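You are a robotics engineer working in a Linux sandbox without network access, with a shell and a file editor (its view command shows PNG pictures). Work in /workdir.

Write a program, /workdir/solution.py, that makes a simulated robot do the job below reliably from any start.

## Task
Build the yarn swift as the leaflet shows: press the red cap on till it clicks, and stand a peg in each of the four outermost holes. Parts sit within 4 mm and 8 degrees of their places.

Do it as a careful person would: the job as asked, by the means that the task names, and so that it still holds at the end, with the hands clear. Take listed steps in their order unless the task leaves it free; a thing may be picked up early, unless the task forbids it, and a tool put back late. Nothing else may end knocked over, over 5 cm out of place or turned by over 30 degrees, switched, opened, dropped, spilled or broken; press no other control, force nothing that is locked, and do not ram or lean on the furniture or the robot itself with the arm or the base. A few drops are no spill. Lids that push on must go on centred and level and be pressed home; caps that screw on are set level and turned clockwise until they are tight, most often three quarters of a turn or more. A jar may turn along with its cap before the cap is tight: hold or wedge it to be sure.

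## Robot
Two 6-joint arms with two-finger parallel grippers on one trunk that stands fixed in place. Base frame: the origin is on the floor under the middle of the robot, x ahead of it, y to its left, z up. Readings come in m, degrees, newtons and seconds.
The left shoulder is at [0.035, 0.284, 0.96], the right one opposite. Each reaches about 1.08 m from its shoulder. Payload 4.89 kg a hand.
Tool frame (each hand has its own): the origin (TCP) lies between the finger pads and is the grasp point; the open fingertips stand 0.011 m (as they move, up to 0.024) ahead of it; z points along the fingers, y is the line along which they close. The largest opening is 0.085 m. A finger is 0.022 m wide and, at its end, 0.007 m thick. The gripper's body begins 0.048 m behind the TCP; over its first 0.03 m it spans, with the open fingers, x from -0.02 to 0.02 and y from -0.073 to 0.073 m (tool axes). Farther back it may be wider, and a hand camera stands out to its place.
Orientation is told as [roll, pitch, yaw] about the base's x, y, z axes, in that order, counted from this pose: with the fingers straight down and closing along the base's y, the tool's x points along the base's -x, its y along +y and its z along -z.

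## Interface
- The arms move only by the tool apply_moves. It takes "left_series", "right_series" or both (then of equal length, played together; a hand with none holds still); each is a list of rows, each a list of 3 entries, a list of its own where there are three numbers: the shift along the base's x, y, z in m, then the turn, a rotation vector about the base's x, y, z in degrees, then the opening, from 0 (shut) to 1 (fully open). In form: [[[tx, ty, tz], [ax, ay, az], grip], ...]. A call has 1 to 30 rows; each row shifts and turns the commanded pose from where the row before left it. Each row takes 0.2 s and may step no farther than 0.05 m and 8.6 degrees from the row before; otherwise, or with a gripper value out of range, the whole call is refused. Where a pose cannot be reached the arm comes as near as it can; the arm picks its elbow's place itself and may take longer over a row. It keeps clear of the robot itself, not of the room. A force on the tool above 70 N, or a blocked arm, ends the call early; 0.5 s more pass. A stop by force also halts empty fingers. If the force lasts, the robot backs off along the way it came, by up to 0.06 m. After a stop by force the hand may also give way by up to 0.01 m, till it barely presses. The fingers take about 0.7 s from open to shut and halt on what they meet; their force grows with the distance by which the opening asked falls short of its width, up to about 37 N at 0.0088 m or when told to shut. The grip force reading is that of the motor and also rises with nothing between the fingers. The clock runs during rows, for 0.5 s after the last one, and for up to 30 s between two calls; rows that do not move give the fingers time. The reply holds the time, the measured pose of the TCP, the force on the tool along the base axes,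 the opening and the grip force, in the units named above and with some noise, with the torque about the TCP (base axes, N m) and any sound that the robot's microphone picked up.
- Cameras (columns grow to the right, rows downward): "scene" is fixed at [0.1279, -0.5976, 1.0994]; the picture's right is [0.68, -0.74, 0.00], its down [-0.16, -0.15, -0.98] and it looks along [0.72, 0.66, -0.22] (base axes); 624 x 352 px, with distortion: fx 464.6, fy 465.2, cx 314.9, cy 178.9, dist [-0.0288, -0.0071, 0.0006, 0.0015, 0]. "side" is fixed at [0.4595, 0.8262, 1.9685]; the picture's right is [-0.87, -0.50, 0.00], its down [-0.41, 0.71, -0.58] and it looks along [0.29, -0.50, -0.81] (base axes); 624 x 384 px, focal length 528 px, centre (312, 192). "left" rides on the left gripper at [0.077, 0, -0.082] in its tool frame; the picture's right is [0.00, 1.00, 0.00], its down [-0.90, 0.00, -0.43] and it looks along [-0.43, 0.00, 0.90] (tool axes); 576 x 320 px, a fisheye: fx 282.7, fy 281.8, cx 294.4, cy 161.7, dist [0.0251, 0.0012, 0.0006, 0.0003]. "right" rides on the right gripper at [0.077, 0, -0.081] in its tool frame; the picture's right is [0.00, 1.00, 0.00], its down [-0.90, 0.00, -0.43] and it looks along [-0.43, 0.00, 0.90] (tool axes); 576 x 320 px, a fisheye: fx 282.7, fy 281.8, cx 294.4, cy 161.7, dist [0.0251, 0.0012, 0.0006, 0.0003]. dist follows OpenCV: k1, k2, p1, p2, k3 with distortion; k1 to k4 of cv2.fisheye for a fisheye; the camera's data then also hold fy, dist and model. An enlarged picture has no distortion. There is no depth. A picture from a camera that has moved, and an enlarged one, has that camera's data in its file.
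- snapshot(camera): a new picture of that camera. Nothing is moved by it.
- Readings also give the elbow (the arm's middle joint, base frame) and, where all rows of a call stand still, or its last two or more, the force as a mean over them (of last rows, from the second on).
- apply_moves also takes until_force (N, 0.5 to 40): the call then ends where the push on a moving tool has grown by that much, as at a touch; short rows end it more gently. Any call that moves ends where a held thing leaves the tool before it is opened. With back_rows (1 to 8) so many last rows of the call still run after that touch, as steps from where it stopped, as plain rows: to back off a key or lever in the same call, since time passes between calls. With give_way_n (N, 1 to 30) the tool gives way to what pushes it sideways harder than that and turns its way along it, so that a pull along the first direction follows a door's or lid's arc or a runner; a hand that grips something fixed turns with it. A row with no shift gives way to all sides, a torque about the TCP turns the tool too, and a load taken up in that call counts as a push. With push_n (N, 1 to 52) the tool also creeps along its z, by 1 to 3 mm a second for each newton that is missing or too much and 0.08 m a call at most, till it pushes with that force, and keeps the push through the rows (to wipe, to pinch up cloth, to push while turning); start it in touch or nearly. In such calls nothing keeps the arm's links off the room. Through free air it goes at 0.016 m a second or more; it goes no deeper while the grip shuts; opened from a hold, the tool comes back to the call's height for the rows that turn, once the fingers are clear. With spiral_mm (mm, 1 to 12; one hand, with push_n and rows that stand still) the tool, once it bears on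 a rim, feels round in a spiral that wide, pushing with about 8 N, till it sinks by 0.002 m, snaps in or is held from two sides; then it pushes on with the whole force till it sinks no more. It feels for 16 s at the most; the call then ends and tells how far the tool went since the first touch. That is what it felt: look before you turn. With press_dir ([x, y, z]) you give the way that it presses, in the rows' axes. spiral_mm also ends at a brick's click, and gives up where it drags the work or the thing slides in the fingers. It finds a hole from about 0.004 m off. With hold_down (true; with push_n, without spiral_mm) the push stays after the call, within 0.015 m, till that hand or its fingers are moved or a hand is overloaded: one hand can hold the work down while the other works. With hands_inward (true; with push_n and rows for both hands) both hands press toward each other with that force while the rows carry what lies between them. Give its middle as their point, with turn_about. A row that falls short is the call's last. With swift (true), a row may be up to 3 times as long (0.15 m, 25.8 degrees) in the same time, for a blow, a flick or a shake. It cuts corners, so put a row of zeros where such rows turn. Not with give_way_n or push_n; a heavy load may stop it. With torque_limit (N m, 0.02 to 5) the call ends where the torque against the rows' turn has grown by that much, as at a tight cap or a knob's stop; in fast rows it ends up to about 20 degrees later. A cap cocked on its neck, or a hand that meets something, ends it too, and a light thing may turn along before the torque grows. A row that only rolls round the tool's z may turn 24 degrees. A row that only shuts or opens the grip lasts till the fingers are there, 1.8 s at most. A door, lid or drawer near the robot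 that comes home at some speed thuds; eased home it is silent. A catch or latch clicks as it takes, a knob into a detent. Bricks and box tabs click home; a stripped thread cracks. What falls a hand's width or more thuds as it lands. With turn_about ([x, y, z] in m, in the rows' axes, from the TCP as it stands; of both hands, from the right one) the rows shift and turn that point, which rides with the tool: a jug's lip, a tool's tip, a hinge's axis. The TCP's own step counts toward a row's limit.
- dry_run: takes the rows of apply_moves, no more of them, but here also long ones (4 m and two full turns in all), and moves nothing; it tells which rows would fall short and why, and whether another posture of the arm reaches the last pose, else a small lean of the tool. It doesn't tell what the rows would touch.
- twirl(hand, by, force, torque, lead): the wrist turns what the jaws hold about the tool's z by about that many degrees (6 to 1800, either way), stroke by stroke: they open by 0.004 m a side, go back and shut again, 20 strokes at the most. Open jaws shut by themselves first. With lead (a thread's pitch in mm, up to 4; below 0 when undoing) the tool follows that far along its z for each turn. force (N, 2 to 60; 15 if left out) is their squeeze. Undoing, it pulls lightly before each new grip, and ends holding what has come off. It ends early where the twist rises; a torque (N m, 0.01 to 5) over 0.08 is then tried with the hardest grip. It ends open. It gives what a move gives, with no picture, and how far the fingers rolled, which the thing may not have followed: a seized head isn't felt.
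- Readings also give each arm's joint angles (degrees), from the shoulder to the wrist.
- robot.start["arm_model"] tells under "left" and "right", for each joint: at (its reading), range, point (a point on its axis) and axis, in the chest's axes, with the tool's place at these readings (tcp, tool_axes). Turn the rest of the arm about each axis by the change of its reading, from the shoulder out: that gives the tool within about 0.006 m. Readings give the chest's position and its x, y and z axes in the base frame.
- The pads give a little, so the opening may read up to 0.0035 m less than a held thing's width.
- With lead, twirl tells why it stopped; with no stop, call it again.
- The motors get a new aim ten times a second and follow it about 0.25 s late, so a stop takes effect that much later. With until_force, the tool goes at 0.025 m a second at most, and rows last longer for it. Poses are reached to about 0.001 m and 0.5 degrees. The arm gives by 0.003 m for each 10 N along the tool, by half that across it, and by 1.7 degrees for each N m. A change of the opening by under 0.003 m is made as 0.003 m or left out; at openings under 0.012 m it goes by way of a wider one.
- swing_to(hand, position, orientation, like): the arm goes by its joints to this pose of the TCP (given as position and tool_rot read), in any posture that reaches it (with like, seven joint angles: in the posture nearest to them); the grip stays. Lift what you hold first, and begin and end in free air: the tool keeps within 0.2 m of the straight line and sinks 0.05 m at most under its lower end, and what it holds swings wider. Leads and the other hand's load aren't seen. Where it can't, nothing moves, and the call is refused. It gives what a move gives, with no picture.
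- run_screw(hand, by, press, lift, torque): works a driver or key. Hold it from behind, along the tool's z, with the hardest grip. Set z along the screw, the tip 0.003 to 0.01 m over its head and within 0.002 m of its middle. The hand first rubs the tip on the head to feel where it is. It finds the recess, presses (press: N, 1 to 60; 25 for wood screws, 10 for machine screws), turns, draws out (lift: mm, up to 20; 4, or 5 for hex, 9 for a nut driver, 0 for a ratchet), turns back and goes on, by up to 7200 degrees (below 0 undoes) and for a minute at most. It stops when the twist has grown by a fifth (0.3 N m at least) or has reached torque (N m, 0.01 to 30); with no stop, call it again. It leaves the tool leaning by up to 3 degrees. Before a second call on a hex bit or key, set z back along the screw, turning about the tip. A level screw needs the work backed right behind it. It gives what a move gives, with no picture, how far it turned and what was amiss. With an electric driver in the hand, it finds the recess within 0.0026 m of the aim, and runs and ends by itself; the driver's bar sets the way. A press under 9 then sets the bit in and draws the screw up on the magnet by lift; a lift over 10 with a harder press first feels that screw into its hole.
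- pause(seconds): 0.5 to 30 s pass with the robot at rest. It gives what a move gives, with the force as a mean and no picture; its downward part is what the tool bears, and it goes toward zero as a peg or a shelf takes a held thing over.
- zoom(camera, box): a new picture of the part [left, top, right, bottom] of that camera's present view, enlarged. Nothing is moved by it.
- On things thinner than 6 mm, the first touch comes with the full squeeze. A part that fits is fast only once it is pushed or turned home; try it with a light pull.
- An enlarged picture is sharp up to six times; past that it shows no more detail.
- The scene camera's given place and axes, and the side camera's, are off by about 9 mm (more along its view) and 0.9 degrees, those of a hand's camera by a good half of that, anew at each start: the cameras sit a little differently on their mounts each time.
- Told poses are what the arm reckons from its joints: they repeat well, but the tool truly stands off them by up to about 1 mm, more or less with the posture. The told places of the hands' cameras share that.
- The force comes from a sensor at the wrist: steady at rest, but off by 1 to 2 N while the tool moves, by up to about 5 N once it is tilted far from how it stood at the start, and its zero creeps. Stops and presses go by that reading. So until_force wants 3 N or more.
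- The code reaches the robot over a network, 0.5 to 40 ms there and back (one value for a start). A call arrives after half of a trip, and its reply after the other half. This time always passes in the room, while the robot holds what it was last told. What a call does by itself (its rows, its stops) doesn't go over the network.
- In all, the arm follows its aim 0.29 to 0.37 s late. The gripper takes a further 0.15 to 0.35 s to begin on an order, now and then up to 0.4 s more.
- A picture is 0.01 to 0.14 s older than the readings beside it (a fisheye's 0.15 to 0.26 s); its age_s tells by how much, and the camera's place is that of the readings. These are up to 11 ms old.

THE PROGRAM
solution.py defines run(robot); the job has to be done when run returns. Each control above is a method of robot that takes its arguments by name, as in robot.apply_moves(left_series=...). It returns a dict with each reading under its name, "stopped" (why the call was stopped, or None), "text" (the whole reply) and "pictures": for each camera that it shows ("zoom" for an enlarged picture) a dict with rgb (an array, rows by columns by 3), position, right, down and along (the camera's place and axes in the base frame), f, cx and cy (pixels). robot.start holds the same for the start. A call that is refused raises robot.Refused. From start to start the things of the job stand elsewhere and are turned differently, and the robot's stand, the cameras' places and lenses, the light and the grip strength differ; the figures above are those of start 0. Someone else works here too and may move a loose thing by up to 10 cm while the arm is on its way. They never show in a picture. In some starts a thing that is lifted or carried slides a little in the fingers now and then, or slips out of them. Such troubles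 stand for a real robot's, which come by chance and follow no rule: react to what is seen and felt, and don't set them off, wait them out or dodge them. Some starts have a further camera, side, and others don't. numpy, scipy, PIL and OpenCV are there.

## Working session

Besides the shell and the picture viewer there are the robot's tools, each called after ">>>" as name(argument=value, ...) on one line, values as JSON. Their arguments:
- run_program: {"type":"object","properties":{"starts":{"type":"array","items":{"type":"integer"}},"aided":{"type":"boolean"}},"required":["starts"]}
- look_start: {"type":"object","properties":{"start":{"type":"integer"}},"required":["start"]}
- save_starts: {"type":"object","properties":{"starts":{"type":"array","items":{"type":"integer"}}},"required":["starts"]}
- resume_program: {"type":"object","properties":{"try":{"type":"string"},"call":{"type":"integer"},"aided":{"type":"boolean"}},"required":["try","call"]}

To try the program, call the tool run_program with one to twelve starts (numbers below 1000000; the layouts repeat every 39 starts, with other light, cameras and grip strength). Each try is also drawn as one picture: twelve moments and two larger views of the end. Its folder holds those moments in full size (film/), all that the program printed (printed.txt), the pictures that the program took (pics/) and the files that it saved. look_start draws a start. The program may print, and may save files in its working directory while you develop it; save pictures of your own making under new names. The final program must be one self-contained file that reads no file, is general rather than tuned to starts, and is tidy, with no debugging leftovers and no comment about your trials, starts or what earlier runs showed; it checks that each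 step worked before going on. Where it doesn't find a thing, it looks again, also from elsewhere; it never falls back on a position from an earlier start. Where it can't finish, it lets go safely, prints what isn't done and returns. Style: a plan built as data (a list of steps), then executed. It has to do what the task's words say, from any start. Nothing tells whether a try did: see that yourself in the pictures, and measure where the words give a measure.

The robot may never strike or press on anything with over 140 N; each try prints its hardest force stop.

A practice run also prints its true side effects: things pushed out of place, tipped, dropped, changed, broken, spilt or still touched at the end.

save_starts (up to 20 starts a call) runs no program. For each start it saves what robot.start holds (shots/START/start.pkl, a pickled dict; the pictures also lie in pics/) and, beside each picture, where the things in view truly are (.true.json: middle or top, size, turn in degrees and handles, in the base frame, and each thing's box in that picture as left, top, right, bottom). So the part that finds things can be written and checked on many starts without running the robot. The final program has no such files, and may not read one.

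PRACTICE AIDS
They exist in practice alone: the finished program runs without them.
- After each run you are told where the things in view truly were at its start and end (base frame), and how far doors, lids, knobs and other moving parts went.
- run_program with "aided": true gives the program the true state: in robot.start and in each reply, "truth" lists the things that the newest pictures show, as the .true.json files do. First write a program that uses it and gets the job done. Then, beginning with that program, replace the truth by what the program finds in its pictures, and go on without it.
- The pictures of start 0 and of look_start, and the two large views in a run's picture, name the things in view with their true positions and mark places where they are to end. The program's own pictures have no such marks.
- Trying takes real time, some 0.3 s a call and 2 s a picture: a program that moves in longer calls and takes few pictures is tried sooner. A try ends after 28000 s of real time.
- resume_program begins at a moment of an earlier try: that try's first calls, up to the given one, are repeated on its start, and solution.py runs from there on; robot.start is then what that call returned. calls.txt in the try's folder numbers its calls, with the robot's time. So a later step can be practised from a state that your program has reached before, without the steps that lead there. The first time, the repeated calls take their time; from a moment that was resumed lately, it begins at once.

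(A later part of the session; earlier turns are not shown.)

>>> run_program(starts=[226,265,200,201,202,203,204,205,206,207,208,209])

```text
start 226: the program ran to its end; ended at 648 s after 279 calls; force stops 0; side effects: none; picture: runs/033_start226/film.png
truly, at the start (base frame, m): cross foot middle [0.875, 0.335, 0.763], turned 0.0 degrees; swift hub middle [0.981, -0.052, 0.764], turned 98.0 degrees; brass collar middle [0.96, -0.234, 0.757], turned -56.0 degrees; swift arm middle [0.9, 0.413, 0.768], turned 0.0 degrees; swift arm middle [0.9, 0.477, 0.768], turned 0.0 degrees; yarn peg middle [0.875, -0.13, 0.803], turned -90.0 degrees; yarn peg middle [0.875, -0.18, 0.803], turned -90.0 degrees; yarn peg middle [0.875, -0.23, 0.803], turned -90.0 degrees; yarn peg middle [0.875, -0.28, 0.803], turned -90.0 degrees; spindle cap middle [0.728, -0.111, 0.76], turned 162.0 degrees
truly, at the end (base frame, m): cross foot middle [0.886, 0.095, 0.763], turned 45.0 degrees; swift hub middle [0.886, 0.095, 0.792], turned 69.0 degrees; brass collar middle [0.885, 0.095, 0.833], turned -104.0 degrees; swift arm middle [0.886, 0.095, 0.816], turned -45.0 degrees; swift arm middle [0.886, 0.095, 0.816], turned 45.0 degrees; yarn peg middle [0.992, 0.202, 0.861], turned -58.0 degrees; yarn peg middle [0.78, -0.011, 0.861], turned -73.0 degrees; yarn peg middle [0.779, 0.202, 0.861], turned -73.0 degrees; yarn peg middle [0.991, -0.011, 0.861], turned -71.0 degrees; spindle cap middle [0.885, 0.095, 0.853], turned -169.0 degrees
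The yarn swift is built.

start 265: the program ran to its end; ended at 644 s after 282 calls; force stops 0; side effects: none; picture: runs/033_start265/film.png
truly, at the start (base frame, m): cross foot middle [0.875, 0.335, 0.763], turned 0.0 degrees; swift hub middle [0.981, -0.052, 0.764], turned 98.0 degrees; brass collar middle [0.96, -0.234, 0.757], turned -56.0 degrees; swift arm middle [0.9, 0.413, 0.768], turned 0.0 degrees; swift arm middle [0.9, 0.477, 0.768], turned 0.0 degrees; yarn peg middle [0.875, -0.13, 0.803], turned -90.0 degrees; yarn peg middle [0.875, -0.18, 0.803], turned -90.0 degrees; yarn peg middle [0.875, -0.23, 0.803], turned -90.0 degrees; yarn peg middle [0.875, -0.28, 0.803], turned -90.0 degrees; spindle cap middle [0.728, -0.111, 0.76], turned 162.0 degrees
truly, at the end (base frame, m): cross foot middle [0.884, 0.095, 0.763], turned 45.0 degrees; swift hub middle [0.885, 0.095, 0.792], turned 68.0 degrees; brass collar middle [0.885, 0.095, 0.833], turned -102.0 degrees; swift arm middle [0.885, 0.095, 0.816], turned -45.0 degrees; swift arm middle [0.885, 0.095, 0.816], turned 45.0 degrees; yarn peg middle [0.99, 0.202, 0.861], turned -57.0 degrees; yarn peg middle [0.779, -0.011, 0.861], turned -72.0 degrees; yarn peg middle [0.779, 0.202, 0.861], turned -73.0 degrees; yarn peg middle [0.991, -0.011, 0.861], turned -73.0 degrees; spindle cap middle [0.885, 0.095, 0.853], turned 177.0 degrees
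The yarn swift is built.

start 200: the program ran to its end; ended at 723 s after 314 calls; force stops 0; side effects: none; picture: runs/033_start200/film.png
truly, at the start (base frame, m): cross foot middle [0.778, 0.228, 0.763], turned 0.0 degrees; swift hub middle [0.661, -0.098, 0.764], turned -148.0 degrees; brass collar middle [0.906, -0.323, 0.757], turned 123.0 degrees; swift arm middle [0.85, 0.363, 0.768], turned 0.0 degrees; swift arm middle [0.85, 0.427, 0.768], turned 0.0 degrees; yarn peg middle [0.825, -0.18, 0.803], turned -90.0 degrees; yarn peg middle [0.825, -0.23, 0.803], turned -90.0 degrees; yarn peg middle [0.825, -0.28, 0.803], turned -90.0 degrees; yarn peg middle [0.825, -0.33, 0.803], turned -90.0 degrees; spindle cap middle [0.773, -0.257, 0.76], turned 38.0 degrees; spindle foot middle [0.835, 0.045, 0.802], turned -45.0 degrees
truly, at the end (base frame, m): cross foot middle [0.835, 0.046, 0.763], turned 45.0 degrees; swift hub middle [0.836, 0.045, 0.792], turned -132.0 degrees; brass collar middle [0.835, 0.045, 0.833], turned 137.0 degrees; swift arm middle [0.836, 0.044, 0.816], turned -45.0 degrees; swift arm middle [0.835, 0.044, 0.816], turned 45.0 degrees; yarn peg middle [0.941, 0.151, 0.861], turned -77.0 degrees; yarn peg middle [0.73, -0.062, 0.861], turned -75.0 degrees; yarn peg middle [0.73, 0.15, 0.861], turned -72.0 degrees; yarn peg middle [0.942, -0.061, 0.861], turned -88.0 degrees; spindle cap middle [0.835, 0.045, 0.853], turned 53.0 degrees
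slot the cross foot into the spindle foot: the cross foot left the fingers
The yarn swift is built.

start 201: the program ran to its end; ended at 669 s after 286 calls; force stops 0; side effects: none; picture: runs/033_start201/film.png
truly, at the start (base frame, m): cross foot middle [0.737, 0.23, 0.762], turned -17.0 degrees; swift hub middle [0.898, -0.135, 0.764], turned 59.0 degrees; brass collar middle [0.764, -0.34, 0.757], turned 123.0 degrees; swift arm middle [0.85, 0.363, 0.768], turned 0.0 degrees; swift arm middle [0.85, 0.427, 0.768], turned 0.0 degrees; yarn peg middle [0.825, -0.18, 0.803], turned -90.0 degrees; yarn peg middle [0.825, -0.23, 0.803], turned -90.0 degrees; yarn peg middle [0.825, -0.28, 0.803], turned -90.0 degrees; yarn peg middle [0.825, -0.33, 0.803], turned -90.0 degrees; spindle cap middle [0.652, -0.299, 0.76], turned 93.0 degrees; spindle foot middle [0.835, 0.045, 0.802], turned -45.0 degrees
truly, at the end (base frame, m): cross foot middle [0.834, 0.046, 0.763], turned 45.0 degrees; swift hub middle [0.833, 0.045, 0.792], turned 89.0 degrees; brass collar middle [0.833, 0.046, 0.833], turned 169.0 degrees; swift arm middle [0.833, 0.046, 0.816], turned -45.0 degrees; swift arm middle [0.833, 0.045, 0.816], turned 45.0 degrees; yarn peg middle [0.939, 0.151, 0.861], turned -73.0 degrees; yarn peg middle [0.726, -0.06, 0.861], turned -74.0 degrees; yarn peg middle [0.727, 0.152, 0.861], turned -73.0 degrees; yarn peg middle [0.938, -0.061, 0.861], turned -84.0 degrees; spindle cap middle [0.833, 0.045, 0.853], turned 116.0 degrees
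The yarn swift is built.

start 202: the program ran to its end; ended at 628 s after 269 calls; force stops 0; side effects: none; picture: runs/033_start202/film.png
truly, at the start (base frame, m): cross foot middle [0.718, 0.276, 0.762], turned -169.0 degrees; swift hub middle [0.656, -0.227, 0.764], turned -47.0 degrees; brass collar middle [0.674, -0.392, 0.757], turned 0.0 degrees; swift arm middle [0.85, 0.363, 0.768], turned 0.0 degrees; swift arm middle [0.85, 0.427, 0.768], turned 0.0 degrees; yarn peg middle [0.825, -0.18, 0.803], turned -90.0 degrees; yarn peg middle [0.825, -0.23, 0.803], turned -90.0 degrees; yarn peg middle [0.825, -0.28, 0.803], turned -90.0 degrees; yarn peg middle [0.825, -0.33, 0.803], turned -90.0 degrees; spindle cap middle [0.908, -0.136, 0.76], turned -143.0 degrees; spindle foot middle [0.835, 0.045, 0.802], turned -45.0 degrees
truly, at the end (base frame, m): cross foot middle [0.835, 0.045, 0.763], turned -135.0 degrees; swift hub middle [0.835, 0.045, 0.792], turned -17.0 degrees; brass collar middle [0.834, 0.045, 0.833], turned 60.0 degrees; swift arm middle [0.834, 0.045, 0.816], turned -46.0 degrees; swift arm middle [0.835, 0.045, 0.816], turned 44.0 degrees; yarn peg middle [0.942, 0.15, 0.861], turned -73.0 degrees; yarn peg middle [0.728, -0.06, 0.861], turned -76.0 degrees; yarn peg middle [0.729, 0.153, 0.861], turned -73.0 degrees; yarn peg middle [0.939, -0.062, 0.861], turned -87.0 degrees; spindle cap middle [0.834, 0.045, 0.853], turned -112.0 degrees
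The yarn swift is built.

start 203: the program ran to its end; ended at 707 s after 314 calls; force stops 0; side effects: none; picture: runs/033_start203/film.png
truly, at the start (base frame, m): cross foot middle [0.756, 0.207, 0.762], turned -176.0 degrees; swift hub middle [0.891, -0.182, 0.764], turned 38.0 degrees; brass collar middle [0.663, -0.279, 0.757], turned 90.0 degrees; swift arm middle [0.85, 0.313, 0.768], turned 0.0 degrees; swift arm middle [0.85, 0.377, 0.768], turned 0.0 degrees; yarn peg middle [0.825, -0.23, 0.803], turned -90.0 degrees; yarn peg middle [0.825, -0.28, 0.803], turned -90.0 degrees; yarn peg middle [0.825, -0.33, 0.803], turned -90.0 degrees; yarn peg middle [0.825, -0.38, 0.803], turned -90.0 degrees; spindle cap middle [0.779, -0.186, 0.76], turned 78.0 degrees; spindle foot middle [0.835, -0.005, 0.802], turned -45.0 degrees; yarn swift project board middle [0.84, -0.005, 0.753], turned -90.0 degrees
truly, at the end (base frame, m): cross foot middle [0.835, -0.005, 0.763], turned -135.0 degrees; swift hub middle [0.836, -0.005, 0.792], turned 53.0 degrees; brass collar middle [0.836, -0.005, 0.833], turned 136.0 degrees; swift arm middle [0.835, -0.005, 0.816], turned -45.0 degrees; swift arm middle [0.835, -0.005, 0.816], turned 46.0 degrees; yarn peg middle [0.94, 0.102, 0.861], turned -55.0 degrees; yarn peg middle [0.941, -0.111, 0.861], turned -63.0 degrees; yarn peg middle [0.729, 0.101, 0.861], turned -48.0 degrees; yarn peg middle [0.73, -0.112, 0.861], turned -74.0 degrees; spindle cap middle [0.836, -0.005, 0.853], turned 92.0 degrees
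slot the cross foot into the spindle foot: the cross foot is not where it was
The yarn swift is built.

start 204: the program ran to its end; ended at 776 s after 325 calls; force stops 0; side effects: none; picture: runs/033_start204/film.png
truly, at the start (base frame, m): cross foot middle [0.796, 0.211, 0.763], turned -169.0 degrees; swift hub middle [0.685, -0.309, 0.764], turned -112.0 degrees; brass collar middle [0.639, -0.185, 0.753], turned 48.0 degrees; swift arm middle [0.85, 0.363, 0.768], turned 0.0 degrees; swift arm middle [0.85, 0.427, 0.768], turned 0.0 degrees; yarn peg middle [0.825, -0.18, 0.803], turned -90.0 degrees; yarn peg middle [0.825, -0.23, 0.803], turned -90.0 degrees; yarn peg middle [0.825, -0.28, 0.803], turned -90.0 degrees; yarn peg middle [0.825, -0.33, 0.803], turned -90.0 degrees; spindle cap middle [0.899, -0.188, 0.76], turned -22.0 degrees
truly, at the end (base frame, m): cross foot middle [0.835, 0.045, 0.763], turned -135.0 degrees; swift hub middle [0.836, 0.045, 0.792], turned -82.0 degrees; brass collar middle [0.835, 0.045, 0.833], turned 3.0 degrees; swift arm middle [0.836, 0.045, 0.816], turned -44.0 degrees; swift arm middle [0.836, 0.045, 0.816], turned 47.0 degrees; yarn peg middle [0.938, 0.155, 0.861], turned -75.0 degrees; yarn peg middle [0.729, 0.15, 0.861], turned -60.0 degrees; yarn peg middle [0.943, -0.061, 0.861], turned -100.0 degrees; yarn peg middle [0.734, -0.065, 0.861], turned 134.0 degrees; spindle cap middle [0.835, 0.045, 0.853], turned 25.0 degrees
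stand peg 2: the peg 3 left the fingers
The yarn swift is built.

start 205: the program ran to its end; ended at 627 s after 278 calls; force stops 0; side effects: none; picture: runs/033_start205/film.png
truly, at the start (base frame, m): cross foot middle [0.871, 0.233, 0.763], turned 162.0 degrees; swift hub middle [0.766, -0.136, 0.764], turned 61.0 degrees; brass collar middle [0.686, -0.082, 0.757], turned -178.0 degrees; swift arm middle [0.85, 0.363, 0.768], turned 0.0 degrees; swift arm middle [0.85, 0.427, 0.768], turned 0.0 degrees; yarn peg middle [0.825, -0.18, 0.803], turned -90.0 degrees; yarn peg middle [0.825, -0.23, 0.803], turned -90.0 degrees; yarn peg middle [0.825, -0.28, 0.803], turned -90.0 degrees; yarn peg middle [0.825, -0.33, 0.803], turned -90.0 degrees; spindle cap middle [0.929, -0.264, 0.76], turned -123.0 degrees
truly, at the end (base frame, m): cross foot middle [0.835, 0.044, 0.763], turned -135.0 degrees; swift hub middle [0.835, 0.044, 0.792], turned 76.0 degrees; brass collar middle [0.835, 0.044, 0.833], turned 122.0 degrees; swift arm middle [0.835, 0.044, 0.816], turned -45.0 degrees; swift arm middle [0.835, 0.044, 0.816], turned 46.0 degrees; yarn peg middle [0.939, 0.153, 0.861], turned -78.0 degrees; yarn peg middle [0.732, -0.065, 0.861], turned -73.0 degrees; yarn peg middle [0.73, 0.15, 0.861], turned -73.0 degrees; yarn peg middle [0.942, -0.062, 0.861], turned -87.0 degrees; spindle cap middle [0.835, 0.044, 0.853], turned -153.0 degrees
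The yarn swift is built.

start 206: the program ran to its end; ended at 662 s after 285 calls; force stops 0; side effects: none; picture: runs/033_start206/film.png
truly, at the start (base frame, m): cross foot middle [0.906, 0.249, 0.763], turned -1.0 degrees; swift hub middle [0.884, -0.355, 0.764], turned -65.0 degrees; brass collar middle [0.923, -0.263, 0.757], turned -128.0 degrees; swift arm middle [0.85, 0.363, 0.768], turned 0.0 degrees; swift arm middle [0.85, 0.427, 0.768], turned 0.0 degrees; yarn peg middle [0.825, -0.18, 0.803], turned -90.0 degrees; yarn peg middle [0.825, -0.23, 0.803], turned -90.0 degrees; yarn peg middle [0.825, -0.28, 0.803], turned -90.0 degrees; yarn peg middle [0.825, -0.33, 0.803], turned -90.0 degrees; spindle cap middle [0.909, -0.204, 0.76], turned 125.0 degrees
truly, at the end (base frame, m): cross foot middle [0.835, 0.045, 0.763], turned 45.0 degrees; swift hub middle [0.835, 0.045, 0.792], turned -36.0 degrees; brass collar middle [0.835, 0.045, 0.833], turned -22.0 degrees; swift arm middle [0.835, 0.045, 0.816], turned -45.0 degrees; swift arm middle [0.835, 0.045, 0.816], turned 46.0 degrees; yarn peg middle [0.939, 0.153, 0.861], turned -77.0 degrees; yarn peg middle [0.731, -0.063, 0.861], turned -73.0 degrees; yarn peg middle [0.73, 0.151, 0.861], turned -73.0 degrees; yarn peg middle [0.94, -0.062, 0.861], turned -88.0 degrees; spindle cap middle [0.835, 0.045, 0.853], turned -161.0 degrees
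The yarn swift is built.

start 207: the program ran to its end; ended at 649 s after 287 calls; force stops 0; side effects: none; picture: runs/033_start207/film.png
truly, at the start (base frame, m): cross foot middle [0.825, 0.185, 0.763], turned 0.0 degrees; swift hub middle [0.887, -0.425, 0.764], turned -51.0 degrees; brass collar middle [0.912, -0.318, 0.757], turned -81.0 degrees; swift arm middle [0.85, 0.263, 0.768], turned 0.0 degrees; swift arm middle [0.85, 0.327, 0.768], turned 0.0 degrees; yarn peg middle [0.825, -0.28, 0.803], turned -90.0 degrees; yarn peg middle [0.825, -0.33, 0.803], turned -90.0 degrees; yarn peg middle [0.825, -0.38, 0.803], turned -90.0 degrees; yarn peg middle [0.825, -0.43, 0.803], turned -90.0 degrees; spindle cap middle [0.75, -0.206, 0.76], turned 34.0 degrees; spindle foot middle [0.835, -0.055, 0.802], turned -45.0 degrees
truly, at the end (base frame, m): cross foot middle [0.835, -0.055, 0.763], turned 45.0 degrees; swift hub middle [0.835, -0.055, 0.792], turned -22.0 degrees; brass collar middle [0.836, -0.055, 0.833], turned -65.0 degrees; swift arm middle [0.835, -0.054, 0.816], turned -45.0 degrees; swift arm middle [0.835, -0.054, 0.816], turned 45.0 degrees; yarn peg middle [0.941, 0.052, 0.861], turned -47.0 degrees; yarn peg middle [0.941, -0.16, 0.861], turned -63.0 degrees; yarn peg middle [0.729, 0.052, 0.861], turned -48.0 degrees; yarn peg middle [0.729, -0.16, 0.861], turned -63.0 degrees; spindle cap middle [0.835, -0.055, 0.853], turned 65.0 degrees
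The yarn swift is built.

start 208: the program ran to its end; ended at 688 s after 323 calls; force stops 0; side effects: none; picture: runs/033_start208/film.png
truly, at the start (base frame, m): cross foot middle [0.802, 0.161, 0.762], turned -9.0 degrees; swift hub middle [0.965, -0.346, 0.764], turned -4.0 degrees; brass collar middle [0.867, -0.432, 0.757], turned -159.0 degrees; swift arm middle [0.9, 0.313, 0.768], turned 0.0 degrees; swift arm middle [0.9, 0.377, 0.768], turned 0.0 degrees; yarn peg middle [0.875, -0.23, 0.803], turned -90.0 degrees; yarn peg middle [0.875, -0.28, 0.803], turned -90.0 degrees; yarn peg middle [0.875, -0.33, 0.803], turned -90.0 degrees; yarn peg middle [0.875, -0.38, 0.803], turned -90.0 degrees; spindle cap middle [0.811, -0.16, 0.76], turned -80.0 degrees
truly, at the end (base frame, m): cross foot middle [0.885, -0.006, 0.763], turned 45.0 degrees; swift hub middle [0.886, -0.005, 0.792], turned -18.0 degrees; brass collar middle [0.886, -0.006, 0.833], turned 171.0 degrees; swift arm middle [0.886, -0.006, 0.816], turned -45.0 degrees; swift arm middle [0.885, -0.006, 0.816], turned 45.0 degrees; yarn peg middle [0.991, 0.1, 0.861], turned -73.0 degrees; yarn peg middle [0.991, -0.113, 0.861], turned -62.0 degrees; yarn peg middle [0.78, 0.101, 0.861], turned -47.0 degrees; yarn peg middle [0.78, -0.113, 0.861], turned -75.0 degrees; spindle cap middle [0.885, -0.006, 0.853], turned -50.0 degrees
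slot the cross foot into the spindle foot: the cross foot left the fingers
The yarn swift is built.

start 209: the program ran to its end; ended at 673 s after 278 calls; force stops 0; side effects: none; picture: runs/033_start209/film.png
truly, at the start (base frame, m): cross foot middle [0.876, 0.276, 0.763], turned 12.0 degrees; swift hub middle [0.832, -0.389, 0.764], turned 129.0 degrees; brass collar middle [0.874, -0.286, 0.757], turned 165.0 degrees; swift arm middle [0.85, 0.363, 0.768], turned 0.0 degrees; swift arm middle [0.85, 0.427, 0.768], turned 0.0 degrees; yarn peg middle [0.825, -0.18, 0.803], turned -90.0 degrees; yarn peg middle [0.825, -0.23, 0.803], turned -90.0 degrees; yarn peg middle [0.825, -0.28, 0.803], turned -90.0 degrees; yarn peg middle [0.825, -0.33, 0.803], turned -90.0 degrees; spindle cap middle [0.708, -0.096, 0.76], turned -107.0 degrees; spindle foot middle [0.835, 0.045, 0.802], turned -45.0 degrees; yarn swift project board middle [0.84, 0.045, 0.753], turned -90.0 degrees
truly, at the end (base frame, m): cross foot middle [0.835, 0.045, 0.763], turned 45.0 degrees; swift hub middle [0.835, 0.046, 0.792], turned -140.0 degrees; brass collar middle [0.835, 0.046, 0.833], turned -150.0 degrees; swift arm middle [0.835, 0.046, 0.816], turned -45.0 degrees; swift arm middle [0.835, 0.046, 0.816], turned 45.0 degrees; yarn peg middle [0.94, 0.153, 0.861], turned -72.0 degrees; yarn peg middle [0.729, -0.061, 0.861], turned -74.0 degrees; yarn peg middle [0.728, 0.152, 0.861], turned -73.0 degrees; yarn peg middle [0.941, -0.06, 0.861], turned -88.0 degrees; spindle cap middle [0.835, 0.045, 0.853], turned -168.0 degrees
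The yarn swift is built.
```

View /workdir/runs/033_start204/film.png

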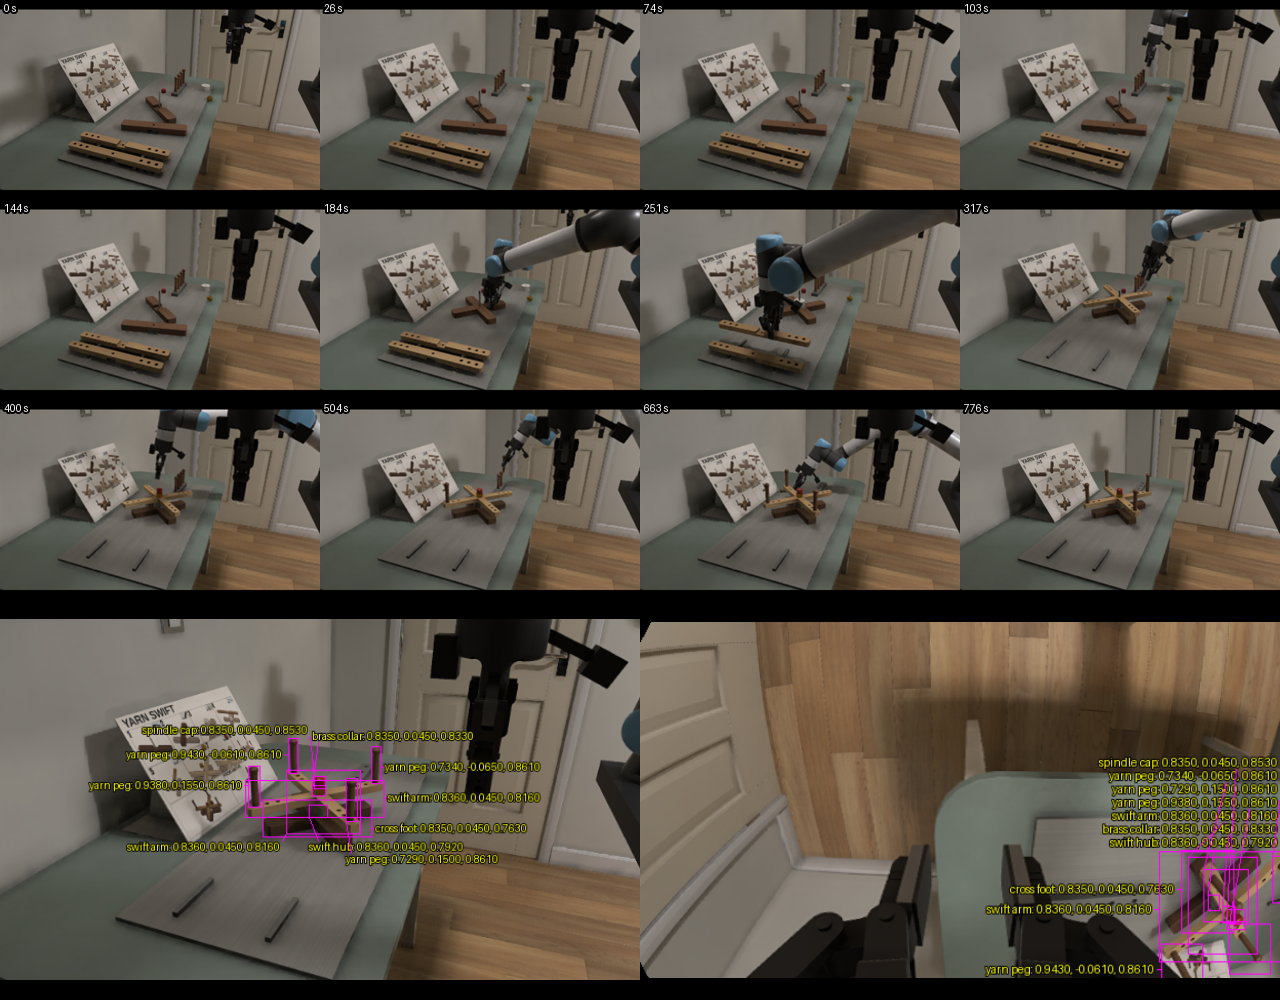

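```bash
cd /workdir && for s in 200 204 208; do echo $s; grep -i -o "heard[^\"]\{0,60\}" runs/033_start$s/calls.txt | sort | uniq -c; done; head -3 runs/033_start204/calls.txt | cut -c1-250
```

```text
200
204
208
1 2.6 s apply_moves
2 4.7 s apply_moves
3 4.8 s snapshot
```

>>> run_program(starts=[210,211,212,213,214,215,216,217,218,219,220,221])

```text
start 210: the program ran to its end; ended at 848 s after 375 calls; force stops 0; side effects: none; picture: runs/034_start210/film.png
truly, at the start (base frame, m): cross foot middle [0.762, 0.24, 0.763], turned 169.0 degrees; swift hub middle [0.638, -0.253, 0.761], turned 142.0 degrees; brass collar middle [0.714, -0.119, 0.757], turned -42.0 degrees; swift arm middle [0.85, 0.363, 0.768], turned 0.0 degrees; swift arm middle [0.85, 0.427, 0.768], turned 0.0 degrees; yarn peg middle [0.825, -0.18, 0.803], turned -90.0 degrees; yarn peg middle [0.825, -0.23, 0.803], turned -90.0 degrees; yarn peg middle [0.825, -0.28, 0.803], turned -90.0 degrees; yarn peg middle [0.825, -0.33, 0.803], turned -90.0 degrees; spindle cap middle [0.797, -0.107, 0.76], turned 89.0 degrees
truly, at the end (base frame, m): cross foot middle [0.833, 0.045, 0.763], turned -135.0 degrees; swift hub middle [0.832, 0.045, 0.792], turned 144.0 degrees; brass collar middle [0.832, 0.045, 0.833], turned -11.0 degrees; swift arm middle [0.832, 0.045, 0.816], turned -45.0 degrees; swift arm middle [0.832, 0.044, 0.816], turned 45.0 degrees; yarn peg middle [0.938, 0.151, 0.861], turned -71.0 degrees; yarn peg middle [0.727, -0.063, 0.861], turned -86.0 degrees; yarn peg middle [0.726, 0.151, 0.861], turned -73.0 degrees; yarn peg middle [0.939, -0.061, 0.861], turned -87.0 degrees; spindle cap middle [0.832, 0.045, 0.853], turned 102.0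 degrees
slot the cross foot into the spindle foot: the cross foot left the fingers
slot the second arm into it: the upper arm left the fingers
slot the second arm into it: the upper arm left the fingers
The yarn swift is built.

start 211: the program ran to its end; ended at 875 s after 396 calls; force stops 0; side effects: none; picture: runs/034_start211/film.png
truly, at the start (base frame, m): cross foot middle [0.929, 0.245, 0.763], turned 178.0 degrees; swift hub middle [0.747, -0.101, 0.764], turned -49.0 degrees; brass collar middle [0.724, -0.026, 0.757], turned -51.0 degrees; swift arm middle [0.9, 0.413, 0.768], turned 0.0 degrees; swift arm middle [0.9, 0.477, 0.768], turned 0.0 degrees; yarn peg middle [0.875, -0.13, 0.803], turned -90.0 degrees; yarn peg middle [0.875, -0.18, 0.803], turned -90.0 degrees; yarn peg middle [0.875, -0.23, 0.803], turned -90.0 degrees; yarn peg middle [0.875, -0.28, 0.803], turned -90.0 degrees; spindle cap middle [0.937, -0.086, 0.76], turned -31.0 degrees
truly, at the end (base frame, m): cross foot middle [0.886, 0.095, 0.763], turned -135.0 degrees; swift hub middle [0.886, 0.095, 0.792], turned -45.0 degrees; brass collar middle [0.886, 0.095, 0.833], turned -65.0 degrees; swift arm middle [0.885, 0.096, 0.816], turned -45.0 degrees; swift arm middle [0.885, 0.096, 0.816], turned 45.0 degrees; yarn peg middle [0.991, 0.202, 0.861], turned -57.0 degrees; yarn peg middle [0.78, 0.202, 0.861], turned -58.0 degrees; yarn peg middle [0.991, -0.011, 0.861], turned -74.0 degrees; yarn peg middle [0.78, -0.011, 0.861], turned -123.0 degrees; spindle cap middle [0.885, 0.095, 0.853], turned -31.0 degrees
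slot the cross foot into the spindle foot: the cross foot left the fingers
slide the hub on: the hub is not where it was
stand peg 2: the peg 1 left the fingers
The yarn swift is built.

start 212: the program ran to its end; ended at 642 s after 276 calls; force stops 0; side effects: none; picture: runs/034_start212/film.png
truly, at the start (base frame, m): cross foot middle [0.66, -0.003, 0.763], turned -100.0 degrees; swift hub middle [0.662, -0.295, 0.764], turned -112.0 degrees; brass collar middle [0.927, -0.232, 0.757], turned 33.0 degrees; swift arm middle [0.85, 0.363, 0.768], turned 0.0 degrees; swift arm middle [0.85, 0.427, 0.768], turned 0.0 degrees; yarn peg middle [0.825, -0.18, 0.803], turned -90.0 degrees; yarn peg middle [0.825, -0.23, 0.803], turned -90.0 degrees; yarn peg middle [0.825, -0.28, 0.803], turned -90.0 degrees; yarn peg middle [0.825, -0.33, 0.803], turned -90.0 degrees; spindle cap middle [0.778, -0.347, 0.76], turned 69.0 degrees
truly, at the end (base frame, m): cross foot middle [0.835, 0.044, 0.763], turned 45.0 degrees; swift hub middle [0.835, 0.045, 0.792], turned -96.0 degrees; brass collar middle [0.835, 0.045, 0.833], turned 33.0 degrees; swift arm middle [0.835, 0.045, 0.816], turned -45.0 degrees; swift arm middle [0.835, 0.045, 0.816], turned 46.0 degrees; yarn peg middle [0.939, 0.153, 0.861], turned -77.0 degrees; yarn peg middle [0.731, -0.064, 0.861], turned -74.0 degrees; yarn peg middle [0.73, 0.152, 0.861], turned -73.0 degrees; yarn peg middle [0.94, -0.062, 0.861], turned -79.0 degrees; spindle cap middle [0.835, 0.045, 0.853], turned 99.0 degrees
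The yarn swift is built.

start 213: the program ran to its end; ended at 671 s after 294 calls; force stops 0; side effects: none; picture: runs/034_start213/film.png
truly, at the start (base frame, m): cross foot middle [0.841, 0.28, 0.763], turned -164.0 degrees; swift hub middle [0.778, -0.059, 0.764], turned -55.0 degrees; brass collar middle [0.945, -0.163, 0.757], turned -88.0 degrees; swift arm middle [0.9, 0.413, 0.768], turned 0.0 degrees; swift arm middle [0.9, 0.477, 0.768], turned 0.0 degrees; yarn peg middle [0.875, -0.13, 0.803], turned -90.0 degrees; yarn peg middle [0.875, -0.18, 0.803], turned -90.0 degrees; yarn peg middle [0.875, -0.23, 0.803], turned -90.0 degrees; yarn peg middle [0.875, -0.28, 0.803], turned -90.0 degrees; spindle cap middle [0.762, -0.23, 0.76], turned -34.0 degrees; spindle foot middle [0.885, 0.095, 0.802], turned -45.0 degrees; yarn swift project board middle [0.89, 0.095, 0.753], turned -90.0 degrees
truly, at the end (base frame, m): cross foot middle [0.885, 0.095, 0.763], turned -135.0 degrees; swift hub middle [0.885, 0.095, 0.792], turned -39.0 degrees; brass collar middle [0.885, 0.095, 0.833], turned -82.0 degrees; swift arm middle [0.885, 0.095, 0.816], turned -45.0 degrees; swift arm middle [0.886, 0.095, 0.816], turned 45.0 degrees; yarn peg middle [0.992, 0.201, 0.861], turned -59.0 degrees; yarn peg middle [0.78, -0.01, 0.861], turned -73.0 degrees; yarn peg middle [0.78, 0.201, 0.861], turned -73.0 degrees; yarn peg middle [0.991, -0.011, 0.861], turned -83.0 degrees; spindle cap middle [0.885, 0.095, 0.853], turned -3.0 degrees
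slide the collar on: the fingers did not close on the collar
slide the collar on: the collar has moved
The yarn swift is built.

start 214: the program ran to its end; ended at 939 s after 526 calls; force stops 0; side effects: swift cap on the floor; picture: runs/034_start214/film.png
truly, at the start (base frame, m): cross foot middle [0.875, 0.235, 0.763], turned 0.0 degrees; swift hub middle [0.941, -0.253, 0.764], turned 41.0 degrees; brass collar middle [0.726, -0.168, 0.757], turned 119.0 degrees; swift arm middle [0.9, 0.313, 0.768], turned 0.0 degrees; swift arm middle [0.9, 0.377, 0.768], turned 0.0 degrees; yarn peg middle [0.875, -0.23, 0.803], turned -90.0 degrees; yarn peg middle [0.875, -0.28, 0.803], turned -90.0 degrees; yarn peg middle [0.875, -0.33, 0.803], turned -90.0 degrees; yarn peg middle [0.875, -0.38, 0.803], turned -90.0 degrees; spindle cap middle [0.674, -0.374, 0.753], turned 98.0 degrees
truly, at the end (base frame, m): cross foot middle [0.885, -0.004, 0.763], turned 45.0 degrees; swift hub middle [0.886, -0.005, 0.792], turned 71.0 degrees; brass collar middle [0.885, -0.004, 0.833], turned 104.0 degrees; swift arm middle [0.886, -0.004, 0.816], turned -45.0 degrees; swift arm middle [0.885, -0.004, 0.816], turned 45.0 degrees; yarn peg middle [0.875, -0.23, 0.803], turned -90.0 degrees; yarn peg middle [0.875, -0.28, 0.803], turned -90.0 degrees; yarn peg middle [0.875, -0.33, 0.803], turned -90.0 degrees; yarn peg middle [0.875, -0.38, 0.803], turned -90.0 degrees; spindle cap middle [0.039, -0.018, 0.013], turned -64.0 degrees
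set the cap on: the cap left the fingers
set the cap on: not to be found: cap
set the cap on: not to be found: cap
set the cap on: not to be found: cap
set the cap on: not to be found: cap
set the cap on: not to be found: cap
set the cap on: not to be found: cap
set the cap on: not to be found: cap
set the cap on: not to be found: cap
set the cap on: not to be found: cap
set the cap on: not to be found: cap
set the cap on: not to be found: cap
Not done: set the cap on; press the cap till it clicks; stand peg 1; stand peg 2; stand peg 3; stand peg 4; look over the finished swift; take the hands away

start 215: the program ran to its end; ended at 725 s after 317 calls; force stops 0; side effects: none; picture: runs/034_start215/film.png
truly, at the start (base frame, m): cross foot middle [0.721, 0.191, 0.762], turned 2.0 degrees; swift hub middle [0.909, -0.366, 0.764], turned 88.0 degrees; brass collar middle [0.875, -0.262, 0.757], turned -46.0 degrees; swift arm middle [0.85, 0.313, 0.768], turned 0.0 degrees; swift arm middle [0.85, 0.377, 0.768], turned 0.0 degrees; yarn peg middle [0.825, -0.23, 0.803], turned -90.0 degrees; yarn peg middle [0.825, -0.28, 0.803], turned -90.0 degrees; yarn peg middle [0.825, -0.33, 0.803], turned -90.0 degrees; yarn peg middle [0.825, -0.38, 0.803], turned -90.0 degrees; spindle cap middle [0.629, -0.215, 0.753], turned -96.0 degrees
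truly, at the end (base frame, m): cross foot middle [0.835, -0.004, 0.763], turned 45.0 degrees; swift hub middle [0.835, -0.004, 0.792], turned 88.0 degrees; brass collar middle [0.835, -0.004, 0.833], turned 0.0 degrees; swift arm middle [0.835, -0.004, 0.816], turned -45.0 degrees; swift arm middle [0.835, -0.004, 0.816], turned 46.0 degrees; yarn peg middle [0.939, 0.104, 0.861], turned -59.0 degrees; yarn peg middle [0.941, -0.11, 0.861], turned -63.0 degrees; yarn peg middle [0.729, 0.102, 0.861], turned -47.0 degrees; yarn peg middle [0.731, -0.113, 0.861], turned -73.0 degrees; spindle cap middle [0.835, -0.005, 0.853], turned 90.0 degrees
set the cap on: the cap lies badly in the fingers
The yarn swift is built.

start 216: the program ran to its end; ended at 679 s after 305 calls; force stops 0; side effects: none; picture: runs/034_start216/film.png
truly, at the start (base frame, m): cross foot middle [0.954, 0.272, 0.763], turned 179.0 degrees; swift hub middle [0.69, -0.186, 0.762], turned 11.0 degrees; brass collar middle [0.692, -0.248, 0.754], turned 74.0 degrees; swift arm middle [0.9, 0.413, 0.768], turned 0.0 degrees; swift arm middle [0.9, 0.477, 0.768], turned 0.0 degrees; yarn peg middle [0.875, -0.13, 0.803], turned -90.0 degrees; yarn peg middle [0.875, -0.18, 0.803], turned -90.0 degrees; yarn peg middle [0.875, -0.23, 0.803], turned -90.0 degrees; yarn peg middle [0.875, -0.28, 0.803], turned -90.0 degrees; spindle cap middle [0.757, -0.085, 0.76], turned 166.0 degrees
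truly, at the end (base frame, m): cross foot middle [0.885, 0.096, 0.763], turned -135.0 degrees; swift hub middle [0.884, 0.095, 0.792], turned 11.0 degrees; brass collar middle [0.885, 0.095, 0.833], turned 27.0 degrees; swift arm middle [0.885, 0.095, 0.816], turned -45.0 degrees; swift arm middle [0.885, 0.095, 0.816], turned 45.0 degrees; yarn peg middle [0.991, 0.201, 0.861], turned -79.0 degrees; yarn peg middle [0.779, -0.011, 0.861], turned -73.0 degrees; yarn peg middle [0.778, 0.201, 0.861], turned -72.0 degrees; yarn peg middle [0.991, -0.01, 0.861], turned -56.0 degrees; spindle cap middle [0.885, 0.095, 0.853], turned 152.0 degrees
slot the cross foot into the spindle foot: the cross foot is not where it was
The yarn swift is built.

start 217: the program ran to its end; ended at 939 s after 399 calls; force stops 0; side effects: none; picture: runs/034_start217/film.png
truly, at the start (base frame, m): cross foot middle [0.842, 0.235, 0.763], turned -163.0 degrees; swift hub middle [0.882, -0.349, 0.764], turned 33.0 degrees; brass collar middle [0.869, -0.147, 0.757], turned 147.0 degrees; swift arm middle [0.85, 0.363, 0.768], turned 0.0 degrees; swift arm middle [0.85, 0.427, 0.768], turned 0.0 degrees; yarn peg middle [0.825, -0.18, 0.803], turned -90.0 degrees; yarn peg middle [0.825, -0.23, 0.803], turned -90.0 degrees; yarn peg middle [0.825, -0.28, 0.803], turned -90.0 degrees; yarn peg middle [0.825, -0.33, 0.803], turned -90.0 degrees; spindle cap middle [0.639, -0.31, 0.756], turned 12.0 degrees; spindle foot middle [0.835, 0.045, 0.802], turned -45.0 degrees; yarn swift project board middle [0.84, 0.045, 0.753], turned -90.0 degrees
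truly, at the end (base frame, m): cross foot middle [0.835, 0.045, 0.763], turned -135.0 degrees; swift hub middle [0.835, 0.045, 0.792], turned 68.0 degrees; brass collar middle [0.835, 0.045, 0.833], turned 179.0 degrees; swift arm middle [0.835, 0.046, 0.816], turned -45.0 degrees; swift arm middle [0.835, 0.045, 0.816], turned 45.0 degrees; yarn peg middle [0.941, 0.151, 0.861], turned -72.0 degrees; yarn peg middle [0.728, 0.151, 0.861], turned -60.0 degrees; yarn peg middle [0.941, -0.06, 0.861], turned -87.0 degrees; yarn peg middle [0.729, -0.062, 0.861], turned 155.0 degrees; spindle cap middle [0.835, 0.045, 0.853], turned -1.0 degrees
stand peg 2: the peg 3 left the fingers
stand peg 4: the peg 3 left the fingers
stand peg 4: the peg 3 left the fingers
The yarn swift is built.

start 218: the program ran to its end; ended at 656 s after 289 calls; force stops 0; side effects: none; picture: runs/034_start218/film.png
truly, at the start (base frame, m): cross foot middle [0.774, 0.206, 0.762], turned -169.0 degrees; swift hub middle [0.911, -0.458, 0.761], turned 161.0 degrees; brass collar middle [0.978, -0.362, 0.757], turned -21.0 degrees; swift arm middle [0.9, 0.313, 0.768], turned 0.0 degrees; swift arm middle [0.9, 0.377, 0.768], turned 0.0 degrees; yarn peg middle [0.875, -0.23, 0.803], turned -90.0 degrees; yarn peg middle [0.875, -0.28, 0.803], turned -90.0 degrees; yarn peg middle [0.875, -0.33, 0.803], turned -90.0 degrees; yarn peg middle [0.875, -0.38, 0.803], turned -90.0 degrees; spindle cap middle [0.748, -0.167, 0.76], turned 46.0 degrees
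truly, at the end (base frame, m): cross foot middle [0.886, -0.005, 0.763], turned -135.0 degrees; swift hub middle [0.886, -0.006, 0.792], turned -124.0 degrees; brass collar middle [0.886, -0.006, 0.833], turned -6.0 degrees; swift arm middle [0.885, -0.006, 0.816], turned -45.0 degrees; swift arm middle [0.885, -0.006, 0.816], turned 45.0 degrees; yarn peg middle [0.992, 0.1, 0.861], turned -73.0 degrees; yarn peg middle [0.991, -0.113, 0.861], turned -62.0 degrees; yarn peg middle [0.78, 0.1, 0.861], turned -47.0 degrees; yarn peg middle [0.779, -0.112, 0.861], turned -75.0 degrees; spindle cap middle [0.886, -0.006, 0.853], turned 42.0 degrees
The yarn swift is built.

start 219: the program ran to its end; ended at 775 s after 350 calls; force stops 0; side effects: none; picture: runs/034_start219/film.png
truly, at the start (base frame, m): cross foot middle [0.822, 0.162, 0.763], turned -7.0 degrees; swift hub middle [0.686, -0.203, 0.764], turned -176.0 degrees; brass collar middle [0.767, -0.218, 0.757], turned 167.0 degrees; swift arm middle [0.85, 0.313, 0.768], turned 0.0 degrees; swift arm middle [0.85, 0.377, 0.768], turned 0.0 degrees; yarn peg middle [0.825, -0.23, 0.803], turned -90.0 degrees; yarn peg middle [0.825, -0.28, 0.803], turned -90.0 degrees; yarn peg middle [0.825, -0.33, 0.803], turned -90.0 degrees; yarn peg middle [0.825, -0.38, 0.803], turned -90.0 degrees; spindle cap middle [0.908, -0.258, 0.76], turned -1.0 degrees
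truly, at the end (base frame, m): cross foot middle [0.835, -0.005, 0.763], turned 45.0 degrees; swift hub middle [0.835, -0.005, 0.792], turned -160.0 degrees; brass collar middle [0.835, -0.005, 0.833], turned -162.0 degrees; swift arm middle [0.835, -0.005, 0.816], turned -45.0 degrees; swift arm middle [0.834, -0.005, 0.816], turned 45.0 degrees; yarn peg middle [0.941, 0.1, 0.861], turned -61.0 degrees; yarn peg middle [0.94, -0.111, 0.861], turned -62.0 degrees; yarn peg middle [0.729, 0.101, 0.861], turned -48.0 degrees; yarn peg middle [0.728, -0.111, 0.861], turned -75.0 degrees; spindle cap middle [0.835, -0.005, 0.853], turned 57.0 degrees
slot the cross foot into the spindle foot: the cross foot is not where it was
slide the collar on: the collar left the fingers
The yarn swift is built.

start 220: the program ran to its end; ended at 639 s after 281 calls; force stops 0; side effects: none; picture: runs/034_start220/film.png
truly, at the start (base frame, m): cross foot middle [0.825, 0.335, 0.763], turned 0.0 degrees; swift hub middle [0.758, -0.16, 0.764], turned -132.0 degrees; brass collar middle [0.933, -0.159, 0.757], turned -35.0 degrees; swift arm middle [0.85, 0.413, 0.768], turned 0.0 degrees; swift arm middle [0.85, 0.477, 0.768], turned 0.0 degrees; yarn peg middle [0.825, -0.13, 0.803], turned -90.0 degrees; yarn peg middle [0.825, -0.18, 0.803], turned -90.0 degrees; yarn peg middle [0.825, -0.23, 0.803], turned -90.0 degrees; yarn peg middle [0.825, -0.28, 0.803], turned -90.0 degrees; spindle cap middle [0.785, -0.051, 0.76], turned 113.0 degrees; spindle foot middle [0.835, 0.095, 0.802], turned -45.0 degrees; yarn swift project board middle [0.84, 0.095, 0.753], turned -90.0 degrees
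truly, at the end (base frame, m): cross foot middle [0.835, 0.095, 0.763], turned 45.0 degrees; swift hub middle [0.835, 0.095, 0.792], turned -117.0 degrees; brass collar middle [0.835, 0.095, 0.833], turned -49.0 degrees; swift arm middle [0.835, 0.095, 0.816], turned -45.0 degrees; swift arm middle [0.835, 0.095, 0.816], turned 46.0 degrees; yarn peg middle [0.94, 0.203, 0.861], turned -55.0 degrees; yarn peg middle [0.941, -0.011, 0.861], turned -78.0 degrees; yarn peg middle [0.731, -0.012, 0.861], turned -74.0 degrees; yarn peg middle [0.729, 0.201, 0.861], turned -73.0 degrees; spindle cap middle [0.835, 0.095, 0.853], turned 127.0 degrees
The yarn swift is built.

start 221: the program ran to its end; ended at 635 s after 275 calls; force stops 0; side effects: none; picture: runs/034_start221/film.png
truly, at the start (base frame, m): cross foot middle [0.856, 0.27, 0.763], turned -14.0 degrees; swift hub middle [0.699, -0.178, 0.764], turned 136.0 degrees; brass collar middle [0.747, -0.31, 0.757], turned -52.0 degrees; swift arm middle [0.85, 0.363, 0.768], turned 0.0 degrees; swift arm middle [0.85, 0.427, 0.768], turned 0.0 degrees; yarn peg middle [0.825, -0.18, 0.803], turned -90.0 degrees; yarn peg middle [0.825, -0.23, 0.803], turned -90.0 degrees; yarn peg middle [0.825, -0.28, 0.803], turned -90.0 degrees; yarn peg middle [0.825, -0.33, 0.803], turned -90.0 degrees; spindle cap middle [0.718, -0.375, 0.76], turned 171.0 degrees
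truly, at the end (base frame, m): cross foot middle [0.835, 0.045, 0.763], turned 45.0 degrees; swift hub middle [0.835, 0.045, 0.792], turned 151.0 degrees; brass collar middle [0.835, 0.045, 0.833], turned -6.0 degrees; swift arm middle [0.835, 0.046, 0.816], turned -45.0 degrees; swift arm middle [0.835, 0.045, 0.816], turned 45.0 degrees; yarn peg middle [0.94, 0.152, 0.861], turned -72.0 degrees; yarn peg middle [0.729, -0.062, 0.861], turned -75.0 degrees; yarn peg middle [0.729, 0.152, 0.861], turned -73.0 degrees; yarn peg middle [0.94, -0.061, 0.861], turned -88.0 degrees; spindle cap middle [0.835, 0.045, 0.853], turned -176.0 degrees
The yarn swift is built.
```

```bash
cd /workdir && ls runs/034_start214/pics | grep png | sed -n '40,80p' | tr '\n' ' '; echo; sed -n '150,185p' runs/034_start214/calls.txt | tr '\n' ';'; ls runs/034_start214/film
```

```text
113_zoom.png 116_zoom.png 122_zoom.png 130_zoom.png 134_zoom.png 136_zoom.png 140_zoom.png 145_zoom.png 153_zoom.png 156_zoom.png 158_zoom.png 160_zoom.png 166_zoom.png 174_zoom.png 176_zoom.png 178_zoom.png 181_zoom.png 186_zoom.png 193_zoom.png 196_zoom.png 198_zoom.png 202_zoom.png 209_zoom.png 212_zoom.png 215_right.png 217_right.png 219_right.png 223_left.png 226_left.png 228_left.png 230_left.png 232_left.png 234_left.png 237_right.png 239_right.png 241_right.png 244_zoom.png 246_zoom.png 248_right.png 250_right.png 252_right.png 
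150 344.5 s apply_moves;151 346.2 s apply_moves;152 350.0 s apply_moves;153 350.0 s zoom;154 352.3 s apply_moves;155 357.6 s apply_moves;156 358.8 s apply_moves;157 360.5 s apply_moves;158 361.6 s apply_moves;159 361.6 s zoom;160 366.7 s apply_moves;161 370.6 s apply_moves;162 370.6 s zoom;163 374.0 s apply_moves;164 374.0 s zoom;165 381.0 s apply_moves;166 386.1 s apply_moves;167 386.1 s zoom;168 389.4 s apply_moves;169 390.7 s apply_moves;170 392.3 s apply_moves;171 393.6 s apply_moves;172 395.4 s apply_moves;173 398.6 s apply_moves;174 398.6 s zoom;175 401.9 s apply_moves;176 401.9 s zoom;177 407.7 s apply_moves;178 409.6 s apply_moves;179 409.6 s snapshot;180 411.9 s apply_moves;181 411.9 s snapshot;182 414.3 s apply_moves;183 414.3 s snapshot;184 416.4 s apply_moves;185 419.7 s apply_moves;00_0s.png
01_44s.png
02_73s.png
03_115s.png
04_154s.png
05_226s.png
06_282s.png
07_402s.png
08_501s.png
09_696s.png
10_818s.png
11_939s.png
```

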